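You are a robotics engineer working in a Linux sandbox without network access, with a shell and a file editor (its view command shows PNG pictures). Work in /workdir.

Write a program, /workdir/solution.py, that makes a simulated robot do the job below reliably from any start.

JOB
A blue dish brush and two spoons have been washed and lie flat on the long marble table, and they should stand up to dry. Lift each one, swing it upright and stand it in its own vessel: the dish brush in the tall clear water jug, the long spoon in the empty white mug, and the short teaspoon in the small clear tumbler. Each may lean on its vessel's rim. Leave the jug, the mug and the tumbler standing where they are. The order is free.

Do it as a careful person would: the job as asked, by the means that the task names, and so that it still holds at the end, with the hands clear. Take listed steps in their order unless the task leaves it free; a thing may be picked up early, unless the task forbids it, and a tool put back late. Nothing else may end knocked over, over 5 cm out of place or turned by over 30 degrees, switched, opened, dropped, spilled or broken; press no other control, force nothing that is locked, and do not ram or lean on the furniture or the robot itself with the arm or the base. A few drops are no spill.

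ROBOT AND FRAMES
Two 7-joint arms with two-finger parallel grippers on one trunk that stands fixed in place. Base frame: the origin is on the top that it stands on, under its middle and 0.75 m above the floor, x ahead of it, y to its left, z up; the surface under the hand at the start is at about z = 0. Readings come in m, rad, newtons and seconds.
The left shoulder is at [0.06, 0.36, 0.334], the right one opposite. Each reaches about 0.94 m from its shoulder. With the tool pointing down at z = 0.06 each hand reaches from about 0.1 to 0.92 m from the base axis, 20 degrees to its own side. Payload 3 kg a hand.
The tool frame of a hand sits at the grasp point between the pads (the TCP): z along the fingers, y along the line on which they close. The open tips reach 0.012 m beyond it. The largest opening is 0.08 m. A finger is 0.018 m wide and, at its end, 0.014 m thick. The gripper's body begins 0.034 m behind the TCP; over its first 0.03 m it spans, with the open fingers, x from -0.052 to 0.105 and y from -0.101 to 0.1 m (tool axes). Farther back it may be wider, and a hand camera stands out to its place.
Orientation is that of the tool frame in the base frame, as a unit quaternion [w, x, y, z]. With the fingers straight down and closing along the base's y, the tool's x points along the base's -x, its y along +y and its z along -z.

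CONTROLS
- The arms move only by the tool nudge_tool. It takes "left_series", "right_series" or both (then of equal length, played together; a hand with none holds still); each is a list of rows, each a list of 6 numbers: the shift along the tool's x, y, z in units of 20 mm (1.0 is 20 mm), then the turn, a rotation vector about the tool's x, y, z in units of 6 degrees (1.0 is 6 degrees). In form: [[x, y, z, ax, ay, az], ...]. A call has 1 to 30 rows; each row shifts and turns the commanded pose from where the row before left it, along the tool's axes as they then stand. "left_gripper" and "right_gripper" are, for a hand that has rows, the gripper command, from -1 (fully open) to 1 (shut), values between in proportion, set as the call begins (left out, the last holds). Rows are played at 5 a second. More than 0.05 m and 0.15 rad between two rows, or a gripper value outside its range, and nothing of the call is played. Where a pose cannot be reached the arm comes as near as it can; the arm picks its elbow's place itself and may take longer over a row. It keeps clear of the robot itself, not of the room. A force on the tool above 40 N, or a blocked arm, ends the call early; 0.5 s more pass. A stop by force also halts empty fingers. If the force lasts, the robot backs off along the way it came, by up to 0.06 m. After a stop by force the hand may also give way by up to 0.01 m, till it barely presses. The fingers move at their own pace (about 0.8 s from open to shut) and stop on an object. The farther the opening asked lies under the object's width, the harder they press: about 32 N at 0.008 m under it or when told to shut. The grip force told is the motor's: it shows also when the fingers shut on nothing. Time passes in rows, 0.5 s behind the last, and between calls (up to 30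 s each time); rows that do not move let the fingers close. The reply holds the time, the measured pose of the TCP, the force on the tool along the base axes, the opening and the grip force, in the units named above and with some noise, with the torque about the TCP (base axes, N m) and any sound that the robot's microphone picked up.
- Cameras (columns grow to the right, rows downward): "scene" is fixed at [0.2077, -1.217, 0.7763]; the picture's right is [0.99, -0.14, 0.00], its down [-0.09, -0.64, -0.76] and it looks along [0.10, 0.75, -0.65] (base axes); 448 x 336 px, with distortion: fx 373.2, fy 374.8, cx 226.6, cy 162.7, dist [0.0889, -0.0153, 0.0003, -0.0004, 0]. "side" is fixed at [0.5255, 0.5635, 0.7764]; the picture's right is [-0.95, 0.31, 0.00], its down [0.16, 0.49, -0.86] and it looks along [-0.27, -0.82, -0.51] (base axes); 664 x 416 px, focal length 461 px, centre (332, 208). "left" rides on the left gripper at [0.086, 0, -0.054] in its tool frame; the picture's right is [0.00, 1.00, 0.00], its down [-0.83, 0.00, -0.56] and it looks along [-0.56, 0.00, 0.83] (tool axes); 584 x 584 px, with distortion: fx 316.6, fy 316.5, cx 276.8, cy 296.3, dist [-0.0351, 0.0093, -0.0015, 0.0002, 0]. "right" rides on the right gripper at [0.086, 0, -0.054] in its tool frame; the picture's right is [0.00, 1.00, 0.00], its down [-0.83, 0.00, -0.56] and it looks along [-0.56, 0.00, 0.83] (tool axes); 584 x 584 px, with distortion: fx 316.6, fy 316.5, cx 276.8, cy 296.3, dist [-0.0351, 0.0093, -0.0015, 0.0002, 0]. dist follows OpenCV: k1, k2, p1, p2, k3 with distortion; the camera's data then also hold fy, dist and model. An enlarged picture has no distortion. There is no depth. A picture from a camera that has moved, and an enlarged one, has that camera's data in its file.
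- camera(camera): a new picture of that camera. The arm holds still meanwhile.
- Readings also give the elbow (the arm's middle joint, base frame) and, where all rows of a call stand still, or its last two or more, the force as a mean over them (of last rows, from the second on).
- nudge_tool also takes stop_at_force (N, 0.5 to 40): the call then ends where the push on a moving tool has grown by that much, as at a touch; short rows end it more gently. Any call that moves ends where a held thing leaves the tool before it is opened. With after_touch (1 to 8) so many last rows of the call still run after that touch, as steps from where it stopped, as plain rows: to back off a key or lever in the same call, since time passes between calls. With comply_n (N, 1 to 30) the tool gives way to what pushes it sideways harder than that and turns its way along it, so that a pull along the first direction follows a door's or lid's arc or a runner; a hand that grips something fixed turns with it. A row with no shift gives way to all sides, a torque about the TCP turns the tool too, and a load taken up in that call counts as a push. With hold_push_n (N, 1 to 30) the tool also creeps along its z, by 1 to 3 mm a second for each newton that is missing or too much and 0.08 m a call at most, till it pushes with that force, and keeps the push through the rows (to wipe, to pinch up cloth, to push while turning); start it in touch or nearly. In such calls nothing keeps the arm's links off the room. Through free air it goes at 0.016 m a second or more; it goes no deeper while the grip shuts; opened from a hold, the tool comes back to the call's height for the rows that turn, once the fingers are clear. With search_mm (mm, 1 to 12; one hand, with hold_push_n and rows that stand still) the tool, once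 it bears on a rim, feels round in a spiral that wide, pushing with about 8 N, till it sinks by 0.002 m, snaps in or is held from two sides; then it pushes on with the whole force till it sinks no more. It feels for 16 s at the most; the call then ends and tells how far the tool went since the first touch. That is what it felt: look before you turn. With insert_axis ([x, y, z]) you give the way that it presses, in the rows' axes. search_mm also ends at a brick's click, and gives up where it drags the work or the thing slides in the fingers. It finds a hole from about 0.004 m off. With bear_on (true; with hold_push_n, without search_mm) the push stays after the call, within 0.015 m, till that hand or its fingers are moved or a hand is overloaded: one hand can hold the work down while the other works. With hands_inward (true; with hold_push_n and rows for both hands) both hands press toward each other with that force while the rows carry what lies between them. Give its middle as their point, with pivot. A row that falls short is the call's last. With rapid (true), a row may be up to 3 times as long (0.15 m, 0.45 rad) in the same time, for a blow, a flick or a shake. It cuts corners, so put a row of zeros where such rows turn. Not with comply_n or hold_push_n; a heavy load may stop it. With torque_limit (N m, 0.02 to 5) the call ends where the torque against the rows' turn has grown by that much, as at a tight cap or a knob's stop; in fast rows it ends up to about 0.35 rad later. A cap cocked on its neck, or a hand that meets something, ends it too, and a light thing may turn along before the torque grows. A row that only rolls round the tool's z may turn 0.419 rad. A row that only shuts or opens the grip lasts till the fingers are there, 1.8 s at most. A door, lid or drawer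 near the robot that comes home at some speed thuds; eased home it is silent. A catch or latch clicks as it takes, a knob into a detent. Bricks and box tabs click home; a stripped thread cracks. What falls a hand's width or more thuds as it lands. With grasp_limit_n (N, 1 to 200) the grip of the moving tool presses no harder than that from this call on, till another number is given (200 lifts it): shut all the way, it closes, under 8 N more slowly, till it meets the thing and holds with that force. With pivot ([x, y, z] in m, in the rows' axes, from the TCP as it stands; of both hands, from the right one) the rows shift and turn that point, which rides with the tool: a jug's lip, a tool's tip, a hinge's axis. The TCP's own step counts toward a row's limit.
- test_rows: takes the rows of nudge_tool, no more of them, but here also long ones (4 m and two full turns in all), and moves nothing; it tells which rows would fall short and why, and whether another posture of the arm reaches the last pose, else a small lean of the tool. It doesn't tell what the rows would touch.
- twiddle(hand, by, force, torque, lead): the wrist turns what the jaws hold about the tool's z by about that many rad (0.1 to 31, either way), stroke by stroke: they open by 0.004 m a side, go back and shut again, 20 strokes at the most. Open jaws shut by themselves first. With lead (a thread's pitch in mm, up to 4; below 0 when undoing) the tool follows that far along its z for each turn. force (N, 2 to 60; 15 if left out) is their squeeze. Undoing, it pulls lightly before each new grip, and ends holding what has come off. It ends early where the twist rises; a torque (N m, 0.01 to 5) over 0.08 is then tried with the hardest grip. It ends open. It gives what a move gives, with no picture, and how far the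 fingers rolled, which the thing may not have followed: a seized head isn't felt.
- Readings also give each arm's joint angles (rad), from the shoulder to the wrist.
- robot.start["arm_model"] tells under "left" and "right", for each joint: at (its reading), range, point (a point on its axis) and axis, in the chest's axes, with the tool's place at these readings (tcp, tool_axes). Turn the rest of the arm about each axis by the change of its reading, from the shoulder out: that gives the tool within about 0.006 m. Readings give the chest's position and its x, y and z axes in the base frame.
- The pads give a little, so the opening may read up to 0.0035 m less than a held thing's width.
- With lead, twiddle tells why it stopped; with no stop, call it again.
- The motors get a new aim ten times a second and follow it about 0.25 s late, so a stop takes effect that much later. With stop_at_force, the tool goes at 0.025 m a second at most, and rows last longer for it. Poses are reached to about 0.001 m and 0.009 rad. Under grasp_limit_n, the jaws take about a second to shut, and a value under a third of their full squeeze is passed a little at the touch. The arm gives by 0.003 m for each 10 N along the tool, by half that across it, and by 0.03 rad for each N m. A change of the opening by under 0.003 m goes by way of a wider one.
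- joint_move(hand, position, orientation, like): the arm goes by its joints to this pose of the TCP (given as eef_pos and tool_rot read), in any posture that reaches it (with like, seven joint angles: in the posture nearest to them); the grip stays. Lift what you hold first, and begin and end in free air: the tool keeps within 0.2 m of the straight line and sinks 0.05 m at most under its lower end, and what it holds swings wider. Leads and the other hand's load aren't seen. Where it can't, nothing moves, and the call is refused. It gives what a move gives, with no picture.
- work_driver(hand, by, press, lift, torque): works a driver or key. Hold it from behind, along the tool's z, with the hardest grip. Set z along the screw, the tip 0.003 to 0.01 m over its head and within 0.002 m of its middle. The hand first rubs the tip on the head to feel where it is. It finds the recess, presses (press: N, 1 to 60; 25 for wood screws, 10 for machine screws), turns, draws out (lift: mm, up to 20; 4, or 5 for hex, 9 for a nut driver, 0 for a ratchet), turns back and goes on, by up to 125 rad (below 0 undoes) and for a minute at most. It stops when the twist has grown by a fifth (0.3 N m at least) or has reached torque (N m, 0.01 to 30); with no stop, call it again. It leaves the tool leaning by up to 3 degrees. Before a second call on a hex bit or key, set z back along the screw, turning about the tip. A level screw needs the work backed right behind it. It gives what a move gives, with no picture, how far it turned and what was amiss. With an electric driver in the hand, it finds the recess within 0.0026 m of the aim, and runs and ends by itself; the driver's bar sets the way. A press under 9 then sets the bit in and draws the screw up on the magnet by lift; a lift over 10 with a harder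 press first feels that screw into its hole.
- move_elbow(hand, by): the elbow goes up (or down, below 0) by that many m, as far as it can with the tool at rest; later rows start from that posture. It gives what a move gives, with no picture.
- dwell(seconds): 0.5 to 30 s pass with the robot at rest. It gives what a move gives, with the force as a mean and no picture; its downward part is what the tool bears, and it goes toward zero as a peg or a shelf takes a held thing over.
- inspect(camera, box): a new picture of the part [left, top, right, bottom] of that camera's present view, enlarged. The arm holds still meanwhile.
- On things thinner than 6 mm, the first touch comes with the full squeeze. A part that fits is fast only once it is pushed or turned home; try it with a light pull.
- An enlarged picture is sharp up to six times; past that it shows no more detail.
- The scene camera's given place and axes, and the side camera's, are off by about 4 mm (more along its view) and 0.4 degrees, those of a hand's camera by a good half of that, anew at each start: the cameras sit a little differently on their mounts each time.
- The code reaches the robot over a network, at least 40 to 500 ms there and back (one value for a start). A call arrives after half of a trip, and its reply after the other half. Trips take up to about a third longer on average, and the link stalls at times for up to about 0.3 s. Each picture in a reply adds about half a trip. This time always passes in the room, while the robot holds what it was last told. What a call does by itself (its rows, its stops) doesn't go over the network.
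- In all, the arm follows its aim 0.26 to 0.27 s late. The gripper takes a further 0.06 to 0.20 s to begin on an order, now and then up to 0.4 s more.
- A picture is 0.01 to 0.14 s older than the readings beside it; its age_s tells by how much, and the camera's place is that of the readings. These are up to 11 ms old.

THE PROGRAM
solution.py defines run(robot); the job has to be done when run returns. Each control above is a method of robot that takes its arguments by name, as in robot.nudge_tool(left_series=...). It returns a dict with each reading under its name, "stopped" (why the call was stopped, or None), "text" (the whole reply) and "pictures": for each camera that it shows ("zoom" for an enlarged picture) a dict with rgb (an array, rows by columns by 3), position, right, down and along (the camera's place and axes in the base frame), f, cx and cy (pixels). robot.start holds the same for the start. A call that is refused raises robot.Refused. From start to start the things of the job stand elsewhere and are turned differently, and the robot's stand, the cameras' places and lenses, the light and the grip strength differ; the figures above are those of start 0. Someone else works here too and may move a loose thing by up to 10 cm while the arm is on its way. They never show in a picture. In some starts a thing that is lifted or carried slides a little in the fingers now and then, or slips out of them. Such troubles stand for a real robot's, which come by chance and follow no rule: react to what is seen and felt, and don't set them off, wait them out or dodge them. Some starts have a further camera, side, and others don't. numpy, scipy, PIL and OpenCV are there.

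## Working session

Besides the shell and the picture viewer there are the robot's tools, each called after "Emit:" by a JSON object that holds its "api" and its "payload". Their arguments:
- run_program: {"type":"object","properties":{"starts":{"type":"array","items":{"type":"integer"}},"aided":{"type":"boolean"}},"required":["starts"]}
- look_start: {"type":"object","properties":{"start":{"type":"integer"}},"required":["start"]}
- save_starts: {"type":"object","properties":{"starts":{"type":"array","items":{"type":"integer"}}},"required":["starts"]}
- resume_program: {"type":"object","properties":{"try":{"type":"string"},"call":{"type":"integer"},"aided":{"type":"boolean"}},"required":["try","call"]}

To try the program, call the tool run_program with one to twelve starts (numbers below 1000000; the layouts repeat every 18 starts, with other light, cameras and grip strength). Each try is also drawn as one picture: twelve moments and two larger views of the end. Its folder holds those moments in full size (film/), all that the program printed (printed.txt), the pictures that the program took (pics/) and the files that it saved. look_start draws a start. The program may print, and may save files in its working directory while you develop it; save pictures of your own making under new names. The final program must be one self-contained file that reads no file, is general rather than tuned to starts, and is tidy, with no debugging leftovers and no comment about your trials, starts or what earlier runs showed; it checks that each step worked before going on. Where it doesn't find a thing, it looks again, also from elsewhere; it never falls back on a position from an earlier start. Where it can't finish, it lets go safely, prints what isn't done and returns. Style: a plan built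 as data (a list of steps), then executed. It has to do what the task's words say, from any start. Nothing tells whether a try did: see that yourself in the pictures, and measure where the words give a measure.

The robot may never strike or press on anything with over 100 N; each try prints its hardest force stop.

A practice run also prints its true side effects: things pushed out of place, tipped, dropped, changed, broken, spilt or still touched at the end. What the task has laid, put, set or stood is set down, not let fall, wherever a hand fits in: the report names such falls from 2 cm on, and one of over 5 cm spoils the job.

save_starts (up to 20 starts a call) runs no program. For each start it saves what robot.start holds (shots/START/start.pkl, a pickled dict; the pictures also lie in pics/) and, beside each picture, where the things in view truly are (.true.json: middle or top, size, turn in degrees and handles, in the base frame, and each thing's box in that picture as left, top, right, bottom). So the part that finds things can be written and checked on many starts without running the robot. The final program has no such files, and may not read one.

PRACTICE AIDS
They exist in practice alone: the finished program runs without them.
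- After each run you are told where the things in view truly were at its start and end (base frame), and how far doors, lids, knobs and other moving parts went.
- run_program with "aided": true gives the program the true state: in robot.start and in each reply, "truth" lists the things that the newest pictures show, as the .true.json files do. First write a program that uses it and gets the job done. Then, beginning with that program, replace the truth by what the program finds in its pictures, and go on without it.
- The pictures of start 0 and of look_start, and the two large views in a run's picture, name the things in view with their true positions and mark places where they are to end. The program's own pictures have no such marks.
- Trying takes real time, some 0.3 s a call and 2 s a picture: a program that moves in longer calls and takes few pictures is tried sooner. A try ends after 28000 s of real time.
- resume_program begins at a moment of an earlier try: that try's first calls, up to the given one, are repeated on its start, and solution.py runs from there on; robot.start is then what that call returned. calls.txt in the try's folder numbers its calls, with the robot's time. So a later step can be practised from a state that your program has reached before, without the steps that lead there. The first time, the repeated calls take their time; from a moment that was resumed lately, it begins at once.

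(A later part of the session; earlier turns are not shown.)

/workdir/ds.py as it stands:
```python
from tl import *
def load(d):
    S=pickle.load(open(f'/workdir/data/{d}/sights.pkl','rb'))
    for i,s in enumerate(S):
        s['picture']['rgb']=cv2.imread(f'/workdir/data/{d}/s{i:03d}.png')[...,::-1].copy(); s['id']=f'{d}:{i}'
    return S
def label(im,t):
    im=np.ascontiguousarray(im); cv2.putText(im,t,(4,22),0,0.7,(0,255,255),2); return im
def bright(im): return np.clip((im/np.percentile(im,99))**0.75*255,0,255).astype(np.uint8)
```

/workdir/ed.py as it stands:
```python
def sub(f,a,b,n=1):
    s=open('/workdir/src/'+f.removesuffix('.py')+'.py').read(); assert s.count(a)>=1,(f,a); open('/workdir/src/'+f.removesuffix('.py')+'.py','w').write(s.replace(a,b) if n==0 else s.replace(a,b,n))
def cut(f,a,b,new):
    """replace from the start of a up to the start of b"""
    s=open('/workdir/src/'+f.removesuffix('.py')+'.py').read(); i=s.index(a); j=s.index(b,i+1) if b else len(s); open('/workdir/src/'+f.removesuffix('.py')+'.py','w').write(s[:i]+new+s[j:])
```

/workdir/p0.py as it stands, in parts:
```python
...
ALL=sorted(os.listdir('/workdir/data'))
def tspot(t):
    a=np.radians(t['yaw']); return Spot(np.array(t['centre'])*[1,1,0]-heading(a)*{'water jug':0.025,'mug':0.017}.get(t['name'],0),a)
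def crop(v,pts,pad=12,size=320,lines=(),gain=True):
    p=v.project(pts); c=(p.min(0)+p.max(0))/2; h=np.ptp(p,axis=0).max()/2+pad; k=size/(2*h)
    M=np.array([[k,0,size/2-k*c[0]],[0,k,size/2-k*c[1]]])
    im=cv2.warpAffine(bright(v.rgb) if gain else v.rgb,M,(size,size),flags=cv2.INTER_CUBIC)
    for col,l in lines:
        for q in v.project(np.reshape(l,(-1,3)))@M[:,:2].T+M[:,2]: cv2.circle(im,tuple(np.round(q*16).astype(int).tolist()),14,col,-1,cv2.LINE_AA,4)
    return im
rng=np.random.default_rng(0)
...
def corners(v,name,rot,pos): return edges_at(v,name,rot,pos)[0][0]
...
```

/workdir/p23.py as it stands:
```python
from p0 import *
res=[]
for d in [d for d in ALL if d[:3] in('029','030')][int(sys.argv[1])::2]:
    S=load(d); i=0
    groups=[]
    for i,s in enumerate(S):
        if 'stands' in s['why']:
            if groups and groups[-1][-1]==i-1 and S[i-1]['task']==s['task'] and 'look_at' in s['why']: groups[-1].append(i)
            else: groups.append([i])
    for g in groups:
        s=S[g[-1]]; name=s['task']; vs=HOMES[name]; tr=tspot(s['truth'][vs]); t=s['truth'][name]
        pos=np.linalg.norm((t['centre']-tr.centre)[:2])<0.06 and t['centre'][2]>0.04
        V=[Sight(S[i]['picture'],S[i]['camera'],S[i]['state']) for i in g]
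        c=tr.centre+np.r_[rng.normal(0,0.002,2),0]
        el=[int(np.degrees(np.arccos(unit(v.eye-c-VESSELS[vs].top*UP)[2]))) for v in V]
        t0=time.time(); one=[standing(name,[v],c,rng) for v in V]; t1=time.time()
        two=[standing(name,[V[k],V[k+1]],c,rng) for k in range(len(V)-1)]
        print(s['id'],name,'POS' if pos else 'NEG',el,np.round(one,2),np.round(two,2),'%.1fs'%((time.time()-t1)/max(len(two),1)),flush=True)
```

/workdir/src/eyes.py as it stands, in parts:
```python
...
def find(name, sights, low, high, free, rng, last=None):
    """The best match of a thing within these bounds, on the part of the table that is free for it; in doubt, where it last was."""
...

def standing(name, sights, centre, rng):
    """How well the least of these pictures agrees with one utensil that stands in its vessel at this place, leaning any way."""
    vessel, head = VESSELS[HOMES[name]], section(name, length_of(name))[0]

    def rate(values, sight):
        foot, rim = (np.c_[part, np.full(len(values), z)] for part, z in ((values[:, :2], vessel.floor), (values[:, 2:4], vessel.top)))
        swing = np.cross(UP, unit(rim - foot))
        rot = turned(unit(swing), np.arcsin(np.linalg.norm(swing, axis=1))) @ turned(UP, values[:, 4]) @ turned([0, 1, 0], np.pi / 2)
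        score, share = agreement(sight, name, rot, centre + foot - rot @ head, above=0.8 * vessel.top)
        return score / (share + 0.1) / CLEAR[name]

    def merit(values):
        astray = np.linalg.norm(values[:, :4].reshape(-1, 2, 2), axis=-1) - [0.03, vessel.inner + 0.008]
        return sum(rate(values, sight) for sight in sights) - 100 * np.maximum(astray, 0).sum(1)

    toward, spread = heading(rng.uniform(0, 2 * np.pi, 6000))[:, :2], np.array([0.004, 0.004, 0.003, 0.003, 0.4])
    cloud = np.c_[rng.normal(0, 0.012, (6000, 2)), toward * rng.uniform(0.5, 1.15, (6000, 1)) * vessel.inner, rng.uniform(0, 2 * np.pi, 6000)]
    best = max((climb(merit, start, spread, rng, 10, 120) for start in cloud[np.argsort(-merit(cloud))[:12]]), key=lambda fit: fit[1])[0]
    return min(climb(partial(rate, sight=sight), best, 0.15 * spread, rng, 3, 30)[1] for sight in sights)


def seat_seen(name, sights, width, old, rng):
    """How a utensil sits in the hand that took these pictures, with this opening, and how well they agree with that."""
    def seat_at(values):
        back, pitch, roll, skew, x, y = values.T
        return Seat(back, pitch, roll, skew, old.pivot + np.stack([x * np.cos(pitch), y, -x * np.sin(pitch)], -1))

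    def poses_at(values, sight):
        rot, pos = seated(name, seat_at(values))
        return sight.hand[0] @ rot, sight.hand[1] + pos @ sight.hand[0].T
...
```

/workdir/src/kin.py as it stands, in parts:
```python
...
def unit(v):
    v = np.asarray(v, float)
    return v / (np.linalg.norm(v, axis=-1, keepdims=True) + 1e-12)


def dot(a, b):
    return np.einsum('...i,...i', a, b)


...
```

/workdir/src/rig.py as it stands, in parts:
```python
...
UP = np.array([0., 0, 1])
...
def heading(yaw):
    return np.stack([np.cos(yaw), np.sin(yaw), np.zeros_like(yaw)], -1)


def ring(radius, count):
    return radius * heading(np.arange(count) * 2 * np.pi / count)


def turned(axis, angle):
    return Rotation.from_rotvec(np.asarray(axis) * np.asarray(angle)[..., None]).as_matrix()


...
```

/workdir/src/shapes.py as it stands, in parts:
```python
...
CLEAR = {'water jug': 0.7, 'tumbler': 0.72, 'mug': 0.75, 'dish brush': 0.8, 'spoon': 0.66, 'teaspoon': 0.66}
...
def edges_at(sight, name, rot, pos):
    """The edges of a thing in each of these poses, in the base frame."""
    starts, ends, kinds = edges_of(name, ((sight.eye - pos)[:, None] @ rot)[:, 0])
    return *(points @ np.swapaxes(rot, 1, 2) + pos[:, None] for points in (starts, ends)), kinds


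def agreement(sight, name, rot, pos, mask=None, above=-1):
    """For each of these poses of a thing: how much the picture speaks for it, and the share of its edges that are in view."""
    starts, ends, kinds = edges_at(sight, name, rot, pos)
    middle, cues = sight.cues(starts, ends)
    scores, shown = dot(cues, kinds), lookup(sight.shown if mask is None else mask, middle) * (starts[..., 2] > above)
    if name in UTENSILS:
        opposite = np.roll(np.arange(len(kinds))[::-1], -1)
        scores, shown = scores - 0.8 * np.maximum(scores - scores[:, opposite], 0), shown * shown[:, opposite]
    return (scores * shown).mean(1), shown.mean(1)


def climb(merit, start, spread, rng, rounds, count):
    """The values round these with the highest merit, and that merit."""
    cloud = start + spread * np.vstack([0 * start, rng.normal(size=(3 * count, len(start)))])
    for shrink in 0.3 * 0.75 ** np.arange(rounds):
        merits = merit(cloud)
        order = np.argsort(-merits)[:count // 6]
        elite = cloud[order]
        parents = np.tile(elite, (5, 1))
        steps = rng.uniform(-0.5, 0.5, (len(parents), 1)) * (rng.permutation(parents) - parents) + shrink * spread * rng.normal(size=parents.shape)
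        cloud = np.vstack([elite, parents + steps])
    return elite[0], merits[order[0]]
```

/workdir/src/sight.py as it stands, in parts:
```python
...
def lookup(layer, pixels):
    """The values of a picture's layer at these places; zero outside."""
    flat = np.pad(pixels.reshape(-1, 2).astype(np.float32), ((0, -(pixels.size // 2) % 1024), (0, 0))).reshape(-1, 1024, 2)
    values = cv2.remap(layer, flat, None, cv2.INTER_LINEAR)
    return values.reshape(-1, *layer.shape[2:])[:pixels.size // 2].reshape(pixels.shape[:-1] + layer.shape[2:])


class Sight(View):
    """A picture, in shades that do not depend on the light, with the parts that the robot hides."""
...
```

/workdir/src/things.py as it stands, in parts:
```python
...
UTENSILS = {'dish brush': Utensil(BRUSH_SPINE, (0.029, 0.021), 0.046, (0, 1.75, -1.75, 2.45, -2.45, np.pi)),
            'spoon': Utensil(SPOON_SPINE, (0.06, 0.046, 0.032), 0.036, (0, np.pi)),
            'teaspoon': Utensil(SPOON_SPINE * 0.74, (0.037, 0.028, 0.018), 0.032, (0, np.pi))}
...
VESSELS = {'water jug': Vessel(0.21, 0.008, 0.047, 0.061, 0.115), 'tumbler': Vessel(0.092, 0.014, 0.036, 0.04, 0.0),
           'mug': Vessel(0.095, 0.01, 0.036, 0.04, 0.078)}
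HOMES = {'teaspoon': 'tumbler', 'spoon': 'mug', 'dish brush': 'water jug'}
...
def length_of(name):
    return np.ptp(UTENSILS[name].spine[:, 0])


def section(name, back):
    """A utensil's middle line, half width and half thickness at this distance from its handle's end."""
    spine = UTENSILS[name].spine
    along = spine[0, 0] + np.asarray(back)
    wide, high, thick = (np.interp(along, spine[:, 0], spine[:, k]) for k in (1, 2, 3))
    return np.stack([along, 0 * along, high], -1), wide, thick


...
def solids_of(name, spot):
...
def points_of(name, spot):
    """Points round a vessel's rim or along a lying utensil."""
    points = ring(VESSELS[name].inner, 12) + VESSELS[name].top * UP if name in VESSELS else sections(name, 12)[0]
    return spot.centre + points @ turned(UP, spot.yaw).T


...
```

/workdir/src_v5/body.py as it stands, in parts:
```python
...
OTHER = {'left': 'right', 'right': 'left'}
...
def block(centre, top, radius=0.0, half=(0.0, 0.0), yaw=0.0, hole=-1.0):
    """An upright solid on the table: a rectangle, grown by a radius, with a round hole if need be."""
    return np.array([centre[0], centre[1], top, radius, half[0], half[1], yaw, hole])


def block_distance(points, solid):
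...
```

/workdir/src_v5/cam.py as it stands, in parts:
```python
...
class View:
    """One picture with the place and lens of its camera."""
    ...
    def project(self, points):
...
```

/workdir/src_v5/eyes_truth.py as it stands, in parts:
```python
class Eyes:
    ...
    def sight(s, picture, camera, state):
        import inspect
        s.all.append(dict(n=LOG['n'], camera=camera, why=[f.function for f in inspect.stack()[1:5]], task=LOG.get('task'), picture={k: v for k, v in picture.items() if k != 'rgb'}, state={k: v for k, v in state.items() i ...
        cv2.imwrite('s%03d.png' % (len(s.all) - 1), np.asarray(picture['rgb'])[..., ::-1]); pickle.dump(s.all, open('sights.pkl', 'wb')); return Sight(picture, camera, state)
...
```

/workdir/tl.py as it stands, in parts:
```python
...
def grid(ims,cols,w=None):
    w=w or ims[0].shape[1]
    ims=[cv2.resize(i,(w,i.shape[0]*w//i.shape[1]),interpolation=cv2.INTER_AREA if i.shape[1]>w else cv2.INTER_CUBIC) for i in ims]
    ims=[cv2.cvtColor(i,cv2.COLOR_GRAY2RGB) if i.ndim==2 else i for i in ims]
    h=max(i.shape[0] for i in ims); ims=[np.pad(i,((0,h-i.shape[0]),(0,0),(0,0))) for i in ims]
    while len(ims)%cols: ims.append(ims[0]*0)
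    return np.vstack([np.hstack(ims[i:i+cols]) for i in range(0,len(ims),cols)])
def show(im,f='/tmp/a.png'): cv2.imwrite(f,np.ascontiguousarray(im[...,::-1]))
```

```bash
cd /workdir && export OMP_NUM_THREADS=1 && cat > p24.py <<'E'
from p0 import *
ims=[]
for d,g in (('030_115',(41,42)),('030_111',(44,45,46)),('030_108',(40,41,42,43)),('030_119',(55,56)),('030_119',(34,35)),('030_118',(53,54))):
    S=load(d)
    for i in g:
        s=S[i]; name=s['task']; vs=HOMES[name]; tr=tspot(s['truth'][vs]); t=s['truth'][name]
        v=Sight(s['picture'],s['camera'],s['state'])
        P=np.vstack([points_of(vs,tr),tr.centre+[0,0,length_of(name)]])
        im=crop(v,P,20,256,[((255,0,0),t['centre']),((0,255,0),t['handles'][0])]); ims.append(label(im,s['id'][4:]))
        print(s['id'],np.round((t['centre']-tr.centre)*1000),np.round((t['handles'][0]-tr.centre)*1000),t['tilt'])
show(grid(ims,5))
E
python3 p24.py; grep -n "def show" -A4 tl.py
```

```text
030_115:41 [ 24. -10.  82.] [ 24. -10. 101.] 91
030_115:42 [ 24. -10.  82.] [ 24. -10. 101.] 91
030_111:44 [28. -2. 77.] [35. -3. 95.] 114
030_111:45 [28. -2. 77.] [35. -3. 95.] 114
030_111:46 [28. -2. 77.] [35. -3. 95.] 114
030_108:40 [26. -1. 83.] [ 41.   1. 104.] 55
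030_108:41 [26. -1. 83.] [ 41.   1. 104.] 55
030_108:42 [26. -1. 83.] [ 41.   1. 104.] 55
030_108:43 [26. -1. 83.] [ 41.   1. 104.] 55
030_119:55 [ 27.  12. 127.] [ 34.  17. 191.] 103
030_119:56 [ 27.  12. 127.] [ 34.  17. 191.] 103
030_119:34 [-27.  -3.  82.] [-42.  -4. 104.] 54
030_119:35 [-27.  -3.  82.] [-42.  -4. 104.] 54
030_118:53 [-22. -17.  83.] [-36. -25. 104.] 55
030_118:54 [-22. -17.  83.] [-36. -25. 104.] 55
25:def show(im,f='/tmp/a.png'): cv2.imwrite(f,np.ascontiguousarray(im[...,::-1]))
```

View /tmp/a.png

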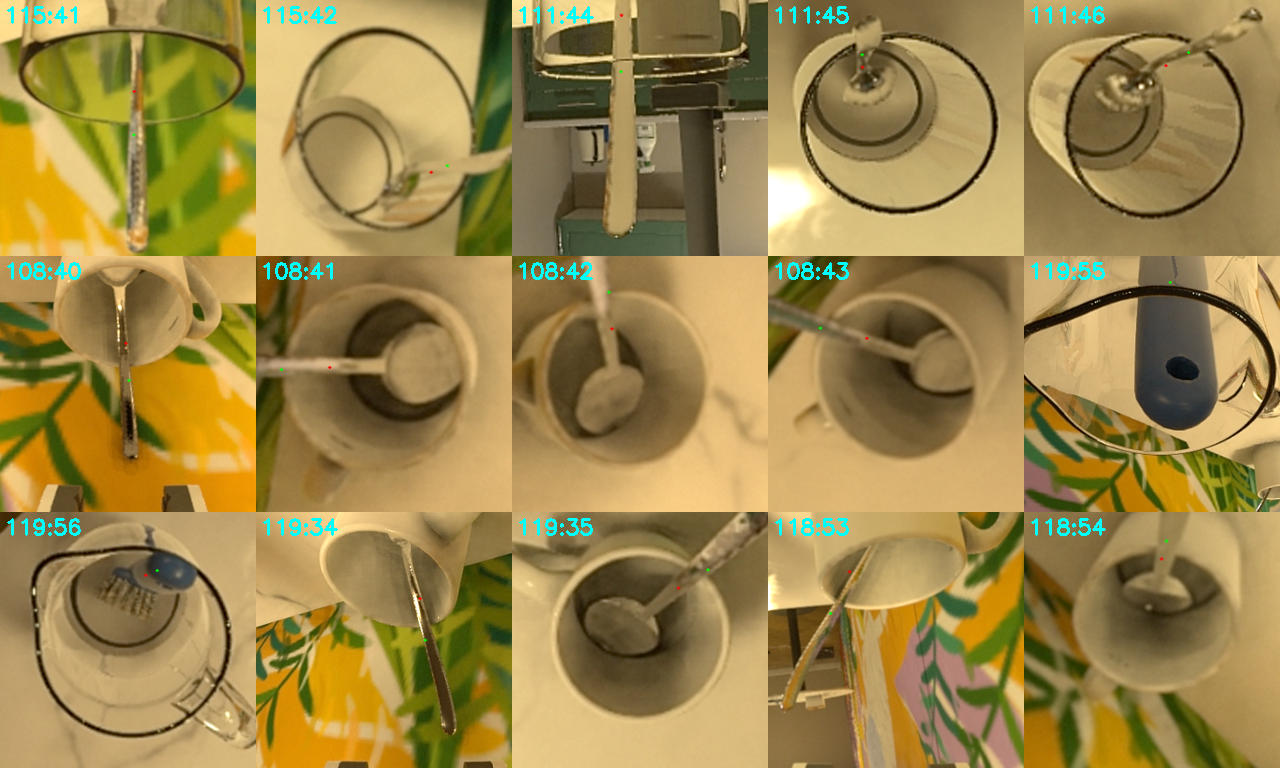

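```bash
cd /workdir && export OMP_NUM_THREADS=1 && cat > p25.py <<'E'
from p0 import *
for d in [d for d in ALL if d[:3] in('029','030')][int(sys.argv[1])::2]:
    S=load(d); groups=[]
    for i,s in enumerate(S):
        if 'stands' in s['why']:
            if groups and groups[-1][-1]==i-1 and S[i-1]['task']==s['task'] and 'look_at' in s['why']: groups[-1].append(i)
            else: groups.append([i])
    for g in groups:
        s=S[g[-1]]; name=s['task']; vs=HOMES[name]; tr=tspot(s['truth'][vs]); t=s['truth'][name]
        pos=np.linalg.norm((t['centre']-tr.centre)[:2])<0.06 and t['centre'][2]>0.04
        V=[Sight(S[i]['picture'],S[i]['camera'],S[i]['state']) for i in g]
        taken=[block(tspot(o).centre,1,VESSELS[n].outer) if n in VESSELS else solids_of(n,tspot(o))[0] for n,o in s['truth'].items() if n!=name and (n in VESSELS or o['centre'][2]<0.04)]
        free=lambda p:np.min([block_distance(p,x) for x in taken],0)>0.004
        t0=time.time(); m=find(name,V,tr.centre[:2]-0.2,tr.centre[:2]+0.2,free,rng)
        print(s['id'],name,'POS' if pos else 'NEG %s'%np.round(t['centre']-tr.centre,2),'%.2f %.2f'%m[:2],np.round(m.spot.centre-tr.centre,2),'%.1fs'%(time.time()-t0),flush=True)
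E
(python3 p25.py 0 > /tmp/a0 & python3 p25.py 1 > /tmp/a1; wait); cat /tmp/a0 /tmp/a1 | sort -k2
```

```text
030_121:48 dish brush POS 0.00 0.10 [ 0.18 -0.14  0.  ] 1.6s
030_118:32 dish brush POS 0.14 0.71 [ 0.2  -0.14  0.  ] 2.7s
030_108:54 dish brush POS 0.20 0.70 [ 0.18 -0.2   0.  ] 2.5s
030_120:55 dish brush POS 0.24 0.69 [ 0.16 -0.2   0.  ] 2.1s
030_117:71 dish brush POS 0.38 0.70 [-0.05  0.21  0.  ] 1.9s
030_111:34 dish brush POS 0.41 0.71 [ 0.1  -0.17  0.  ] 1.9s
030_115:78 dish brush POS 0.42 0.52 [ 0.01 -0.2   0.  ] 2.1s
030_119:56 dish brush POS 0.50 0.75 [-0.12  0.19  0.  ] 2.1s
030_115:55 spoon NEG [-0.05 -0.02  0.01] 0.64 0.34 [ 0.18 -0.13  0.  ] 2.1s
030_115:67 spoon NEG [-0.05 -0.02  0.01] 0.86 2.41 [-0.05 -0.02  0.  ] 2.4s
030_108:43 spoon POS 0.48 3.12 [ 0.1  -0.16  0.  ] 3.0s
030_111:60 spoon POS 0.57 1.67 [0.06 0.2  0.  ] 2.2s
030_118:54 spoon POS 0.62 0.79 [0.1  0.18 0.  ] 1.7s
030_117:33 spoon POS 0.72 0.58 [-0.09 -0.16  0.  ] 2.0s
030_119:35 spoon POS 0.72 0.92 [ 0.11 -0.14  0.  ] 1.7s
030_121:37 spoon POS 0.84 0.51 [-0.19  0.1   0.  ] 1.9s
030_120:41 spoon POS 0.95 0.53 [-0.17  0.18  0.  ] 1.9s
029_114:30 teaspoon POS 0.00 0.10 [ 0.2  -0.05  0.  ] 1.3s
030_117:47 teaspoon POS 0.00 0.10 [0.08 0.11 0.  ] 1.3s
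030_118:67 teaspoon POS 0.00 0.10 [0.12 0.2  0.  ] 1.2s
030_111:46 teaspoon POS 0.00 0.10 [0.19 0.2  0.  ] 1.4s
030_119:24 teaspoon POS 0.50 0.90 [-0.06 -0.15  0.  ] 1.6s
030_108:30 teaspoon POS 0.57 1.95 [0.02 0.17 0.  ] 1.1s
030_120:30 teaspoon POS 0.66 0.93 [0.04 0.16 0.  ] 1.7s
029_116:27 teaspoon POS 0.74 0.33 [0.15 0.17 0.  ] 1.1s
030_115:42 teaspoon POS 0.77 0.50 [-0.05  0.1   0.  ] 1.5s
030_121:24 teaspoon POS 0.90 0.48 [0.04 0.2  0.  ] 1.6s
```

```bash
cd /workdir && export OMP_NUM_THREADS=1 && python3 - <<'E'
from ed import *
cut('eyes','def standing(','def seat_seen(','''def standing(name, sights, centre, rng):
    """How well the least of these pictures agrees with one utensil that stands in its vessel at this place, leaning any way."""
    vessel, head = VESSELS[HOMES[name]], section(name, length_of(name))[0]

    def rate(values, sight):
        foot, rim = (np.c_[part, np.full(len(values), z)] for part, z in ((values[:, :2], vessel.floor), (values[:, 2:4], vessel.top)))
        swing = np.cross(UP, unit(rim - foot))
        rot = turned(unit(swing), np.arcsin(np.linalg.norm(swing, axis=1))) @ turned(UP, values[:, 4]) @ turned([0, 1, 0], np.pi / 2)
        score, share = agreement(sight, name, rot, centre + foot + values[:, 5:] * UP - rot @ head, above=0.7 * vessel.top)
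        astray = np.linalg.norm(values[:, :4].reshape(-1, 2, 2), axis=-1) - vessel.inner - [0, 0.008]
        return score / (share + 0.1) / CLEAR[name] - 100 * np.maximum(astray, 0).sum(1) - (values[:, 5] / 0.03) ** 2

    def merit(values):
        return sum(rate(values, sight) for sight in sights)

    def guesses(count):
        foot, rim = (heading(rng.uniform(0, 2 * np.pi, count))[:, :2] * vessel.inner * rng.uniform(*span, (count, 1)) for span in ((0.1, 0.9), (0.6, 1.15)))
        cloud = np.c_[foot, rim, rng.uniform(0, 2 * np.pi, count), np.zeros(count)]
        return cloud[np.argsort(-merit(cloud))[:6]]

    spread = np.array([0.004, 0.004, 0.002, 0.002, 0.4, 0.002])
    rough = sorted((climb(merit, start, spread, rng, 4, 60) for _ in range(8) for start in guesses(3000)), key=lambda fit: -fit[1])
    best = max((climb(merit, start, spread, rng, 10, 120) for start, _ in rough[:6]), key=lambda fit: fit[1])[0]
    return min(climb(partial(rate, sight=sight), best, 0.3 * spread, rng, 4, 48)[1] for sight in sights)


''')
E
(python3 p23.py 0 > /tmp/a0 & python3 p23.py 1 > /tmp/a1; wait); cat /tmp/a0 /tmp/a1 | sort -k2
```

```text
030_118:32 dish brush POS [48, 17, 11] [0.56 0.79 0.72] [0.52 0.71] 5.8s
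030_117:71 dish brush POS [48, 21] [0.69 0.65] [0.58] 6.2s
030_119:56 dish brush POS [49, 11] [0.85 0.76] [0.23] 6.5s
030_121:48 dish brush POS [67, 20] [0.74 0.59] [0.52] 5.8s
030_108:54 dish brush POS [77, 11, 8] [0.85 0.63 0.71] [0.61 0.6 ] 6.8s
030_115:78 dish brush POS [79, 11] [0.69 0.71] [0.68] 6.1s
030_120:55 dish brush POS [81, 14] [0.87 0.83] [0.82] 5.2s
030_111:34 dish brush POS [81, 20] [0.77 0.89] [0.74] 7.0s
030_115:67 spoon NEG [25, 24, 5] [0.65 0.57 0.78] [-0.    0.35] 5.7s
030_115:55 spoon NEG [76, 6, 19, 15] [0.55 0.64 0.64 0.68] [0.24 0.39 0.37] 6.7s
030_121:37 spoon POS [44, 1] [0.83 1.15] [0.78] 5.7s
030_108:43 spoon POS [46, 13, 16, 24] [0.63 0.71 0.75 0.92] [ 0.33  0.39 -0.1 ] 7.9s
030_119:35 spoon POS [53, 14] [0.75 0.73] [0.4] 6.2s
030_111:60 spoon POS [57, 13, 2] [0.47 0.74 0.78] [0.29 0.42] 6.8s
030_117:33 spoon POS [57, 22, 6] [0.62 0.87 0.8 ] [0.41 0.26] 7.1s
030_118:54 spoon POS [63, 25] [0.61 0.84] [0.43] 5.4s
030_120:41 spoon POS [77, 7] [0.99 1.08] [0.85] 4.5s
030_118:67 teaspoon POS [34, 15] [1.   1.02] [0.95] 5.7s
030_120:30 teaspoon POS [36, 15] [1.01 1.06] [0.91] 5.0s
030_108:30 teaspoon POS [36, 18] [1.11 1.16] [1.05] 6.9s
030_121:24 teaspoon POS [38, 11] [1.1  0.97] [0.81] 6.2s
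029_116:27 teaspoon POS [40, 16] [1.13 1.18] [1.12] 7.2s
030_119:24 teaspoon POS [41, 15] [1.13 1.09] [0.95] 6.1s
030_117:47 teaspoon POS [41, 16] [1.06 1.16] [1.03] 7.4s
030_115:42 teaspoon POS [66, 20] [0.81 0.98] [0.13] 7.3s
029_114:30 teaspoon POS [67, 16] [1.   1.12] [0.93] 7.2s
030_111:46 teaspoon POS [85, 15, 21] [0.62 0.96 1.01] [0.25 0.2 ] 8.2s
```

```bash
cd /workdir && export OMP_NUM_THREADS=1 && cat > p26.py <<'E'
from p0 import *
import tl
ims=[]
G=standing.__globals__; _ag=G['agreement']; last={}
def ag(sight,name,rot,pos,*a,**k):
    r=_ag(sight,name,rot,pos,*a,**k); i=np.argmax(r[0]/(r[1]+.1)); last[id(sight)]=(rot[i:i+1],pos[i:i+1],r[0][i]/(r[1][i]+.1)/CLEAR[name]); return r
G['agreement']=ag
for d,g in (('030_115',(41,42)),('030_111',(44,45)),('030_108',(40,41)),('030_119',(34,35))):
    S=load(d); V=[Sight(S[i]['picture'],S[i]['camera'],S[i]['state']) for i in g]
    s=S[g[0]]; name=s['task']; vs=HOMES[name]; tr=tspot(s['truth'][vs]); t=s['truth'][name]
    row=[]
    for sub in ([V[0]],[V[1]],V):
        standing(name,sub,tr.centre,rng)
        for v in sub:
            R,p,q=last[id(v)]; P=np.vstack([points_of(vs,tr),t['centre']+unit(t['handles'][0]-t['centre'])*length_of(name)/2])
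            ims.append(label(crop(v,P,20,256,[((255,0,0),corners(v,name,R,p))]),'%d %.2f'%(len(sub),q)))
show(grid(ims,4))
E
python3 p26.py
```

```text
Traceback (most recent call last):
  File "/workdir/p26.py", line 15, in <module>
    R,p,q=last[id(v)]; P=np.vstack([points_of(vs,tr),t['centre']+unit(t['handles'][0]-t['centre'])*length_of(name)/2])
                                                                      ~~~~~~~~~~~~~~~^~~~~~~~~~~~
TypeError: unsupported operand type(s) for -: 'list' and 'list'
```

View /tmp/a.png

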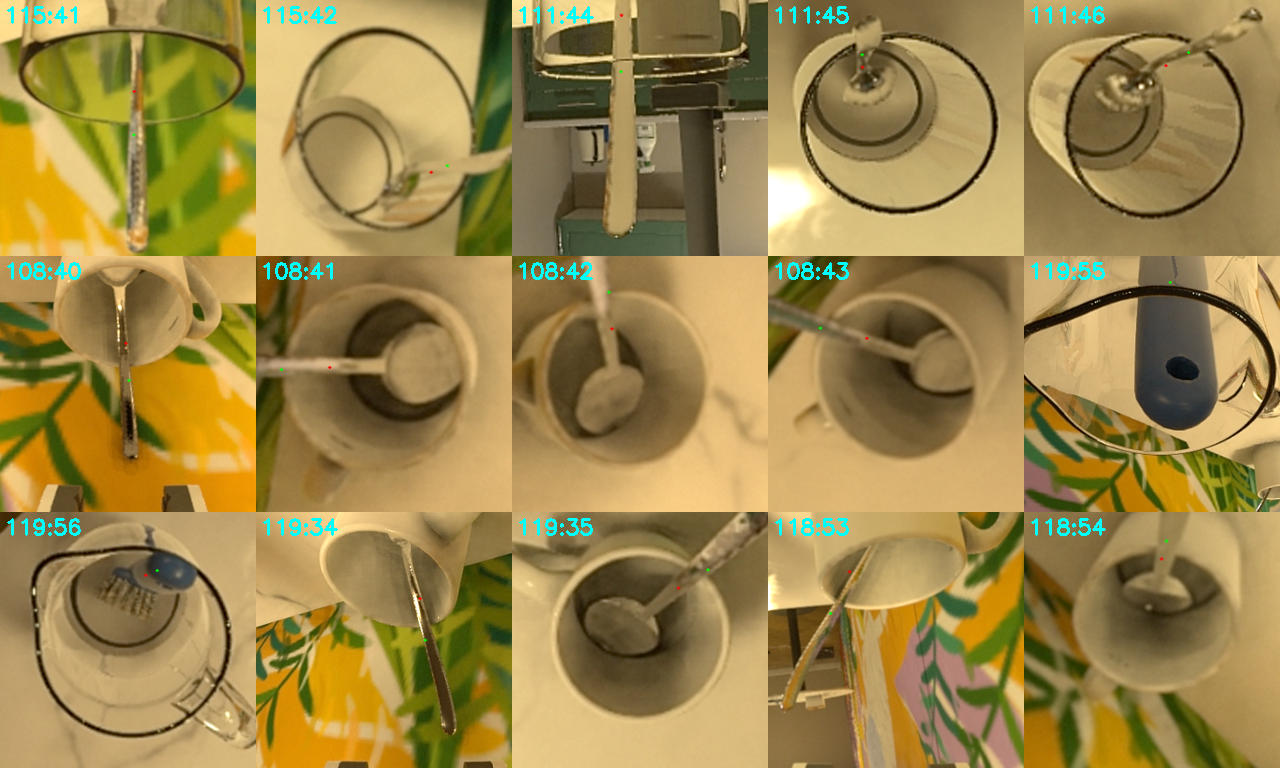

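```bash
cd /workdir && export OMP_NUM_THREADS=1 && sed -i "s/unit(t\['handles'\]\[0\]-t\['centre'\])/unit(np.subtract(t['handles'][0],t['centre']))/" p26.py && python3 p26.py && echo ok
```

```text
ok
```

View /tmp/a.png

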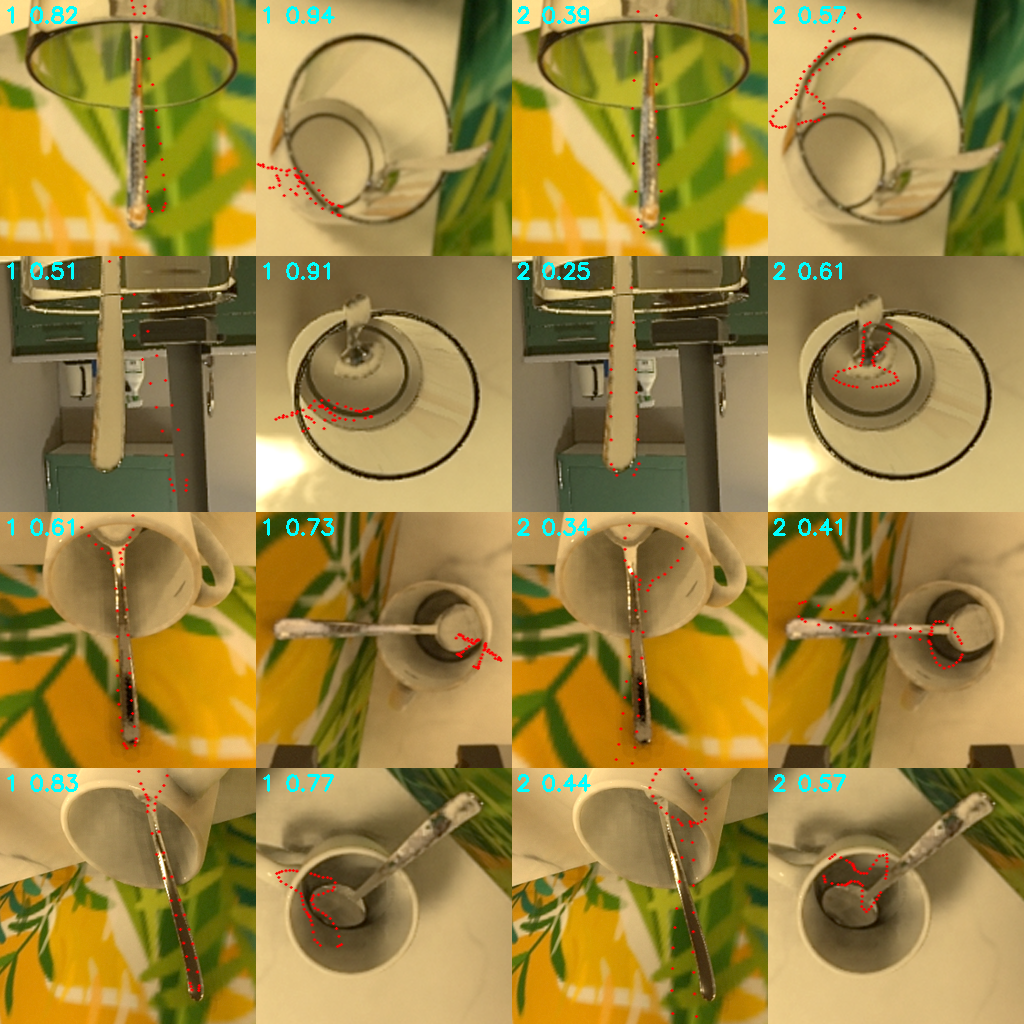

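```bash
cd /workdir && export OMP_NUM_THREADS=1 && python3 - <<'E'
from ed import *
cut('shapes','def agreement(','def climb(','''def agreement(sight, name, rot, pos, mask=None, above=None):
    """For each of these poses of a thing: how much the picture speaks for it, and the share of its edges that are in view."""
    starts, ends, kinds = edges_at(sight, name, rot, pos)
    middle, cues = sight.cues(starts, ends)
    scores, shown = dot(cues, kinds), lookup(sight.shown if mask is None else mask, middle)
    if above:
        scores, shown = cues[..., 0] * np.minimum(2.5 * np.linalg.norm(np.cross(rot[:, :, 0], unit(sight.eye - pos)), axis=1), 1)[:, None], shown * (starts[..., 2] > above)
    if name in UTENSILS:
        opposite = np.roll(np.arange(len(kinds))[::-1], -1)
        scores, shown = scores - 0.8 * np.maximum(scores - scores[:, opposite], 0), shown * shown[:, opposite]
    return (scores * shown).mean(1), shown.mean(1)


''')
sub('eyes','score / (share + 0.1) / CLEAR[name] - 100','score / (share + 0.1) - 100')
E
cat > p27.py <<'E'
from p0 import *
for d in [d for d in ALL if d[:3] in('029','030')][int(sys.argv[1])::2]:
    S=load(d)
    for name,vs in HOMES.items():
        C={0:[],1:[]}
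        for i,s in enumerate(S):
            if s['camera'] not in OTHER or vs not in s['truth'] or name not in s['truth']: continue
            tr=tspot(s['truth'][vs]); t=s['truth'][name]; v=View(s['picture']); top=tr.centre+VESSELS[vs].top*UP
            pos=np.linalg.norm((t['centre']-tr.centre)[:2])<0.06 and t['centre'][2]>0.04
            if t['centre'][2]>0.04 and (not pos or 'lower' in s['why'] or 'bring' in s['why']): continue
            P=v.project(np.vstack([points_of(vs,tr),top+ring(.04,6)+0.06*UP])); el=np.degrees(np.arccos(unit(v.eye-top)[2])); far=np.linalg.norm(v.eye-top)
            if P.min()>5 and P[:,0].max()<575 and P[:,1].max()<400 and 22<el<70 and far<0.5: C[int(pos)].append((far,i,el,tr,v.eye))
        for pos,L in C.items():
            L.sort(key=lambda x:x[0])
            if not L: continue
            a=L[0]; top=a[3].centre+VESSELS[vs].top*UP; B=[b for b in L[1:] if unit(b[4]-top)@unit(a[4]-top)<0.95 and np.linalg.norm(b[3].centre-a[3].centre)<0.005]
            if not B: continue
            b=B[0]; V=[Sight(S[i]['picture'],S[i]['camera'],S[i]['state']) for i in (a[1],b[1])]
            print('POS' if pos else 'NEG',name,'%.2f'%standing(name,V,a[3].centre+np.r_[rng.normal(0,0.002,2),0],rng),d,a[1],b[1],'far %.2f %.2f el %.0f %.0f'%(a[0],b[0],a[2],b[2]),flush=True)
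E
(python3 p27.py 0 > /tmp/a0 & python3 p27.py 1 > /tmp/a1; wait); cat /tmp/a0 /tmp/a1 | sort
```

```text
NEG dish brush 0.14 030_115 11 1 far 0.25 0.47 el 22 43
NEG dish brush 0.22 030_121 8 11 far 0.24 0.32 el 29 26
NEG dish brush 0.28 029_112 11 1 far 0.30 0.46 el 23 41
NEG spoon -0.02 030_115 61 66 far 0.22 0.30 el 32 24
NEG spoon 0.08 029_114 7 11 far 0.42 0.46 el 26 30
NEG spoon 0.17 030_118 13 10 far 0.28 0.41 el 24 22
NEG spoon 0.17 030_121 6 9 far 0.47 0.50 el 33 39
NEG spoon 0.50 030_117 13 11 far 0.26 0.45 el 30 35
NEG teaspoon 0.08 030_118 29 31 far 0.34 0.40 el 50 25
NEG teaspoon 0.40 030_108 12 4 far 0.24 0.44 el 22 30
NEG teaspoon 0.42 030_111 8 7 far 0.44 0.45 el 28 29
NEG teaspoon 0.46 030_121 4 6 far 0.43 0.49 el 27 35
POS spoon 0.30 030_118 53 54 far 0.15 0.32 el 63 26
POS spoon 0.50 030_108 40 43 far 0.15 0.32 el 47 24
POS spoon 0.52 030_117 31 32 far 0.17 0.31 el 58 22
POS teaspoon 0.19 030_121 23 26 far 0.15 0.48 el 39 34
POS teaspoon 0.28 030_119 23 42 far 0.15 0.42 el 41 29
POS teaspoon 0.53 030_117 46 62 far 0.15 0.41 el 42 30
POS teaspoon 0.55 030_115 41 57 far 0.14 0.28 el 67 28
```

```bash
cd /workdir && cp -r src src_v6 && grep -h -B0 -A12 '\] lift' runs/030_start*/notes.txt runs/029_start*/notes.txt | grep -E '\] (lift|width)' | sed -E 's/^\[[^]]*\] //' | awk '/^lift/{n=$3" "$5; if($3=="dish")n="brush "$6; f=1} /^width/{if(f)print n,$2; f=0}' | sort | uniq -c | tr '\n' ';'; python3 - <<'E'
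import json,glob
W={}
for f in glob.glob('/workdir/runs/0[23]*_start*/log.jsonl'):
    if int(f.split('/')[-2][:3])<28: continue
    for l in open(f):
        r=json.loads(l)
        for a in('left','right'):
            if r['call']=='nudge_tool' and r['kw'].get(a+'_gripper')==1 and 'reply' in r: W.setdefault(0,[]).append(r['reply'][a+'_grip_width'])
import numpy as np
h=np.histogram(np.array(W[0])*1000,np.arange(0,14,0.5)); print(list(zip(h[1],h[0])))
E
```

```text
     12 brush 0.029, 0.024;      1 spoon 0.046, 0.002;      1 spoon 0.046, 0.01;      2 spoon 0.06, 0.002;      5 spoon 0.06, 0.009;      4 teaspoon 0.028, 0.007;      1 teaspoon 0.037, 0.002;      8 teaspoon 0.037, 0.007;[(np.float64(0.0), np.int64(1)), (np.float64(0.5), np.int64(0)), (np.float64(1.0), np.int64(0)), (np.float64(1.5), np.int64(5)), (np.float64(2.0), np.int64(7)), (np.float64(2.5), np.int64(0)), (np.float64(3.0), np.int64(0)), (np.float64(3.5), np.int64(0)), (np.float64(4.0), np.int64(2)), (np.float64(4.5), np.int64(3)), (np.float64(5.0), np.int64(3)), (np.float64(5.5), np.int64(3)), (np.float64(6.0), np.int64(7)), (np.float64(6.5), np.int64(13)), (np.float64(7.0), np.int64(15)), (np.float64(7.5), np.int64(7)), (np.float64(8.0), np.int64(1)), (np.float64(8.5), np.int64(3)), (np.float64(9.0), np.int64(17)), (np.float64(9.5), np.int64(2)), (np.float64(10.0), np.int64(0)), (np.float64(10.5), np.int64(0)), (np.float64(11.0), np.int64(2)), (np.float64(11.5), np.int64(3)), (np.float64(12.0), np.int64(0)), (np.float64(12.5), np.int64(0)), (np.float64(13.0), np.int64(0))]
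```

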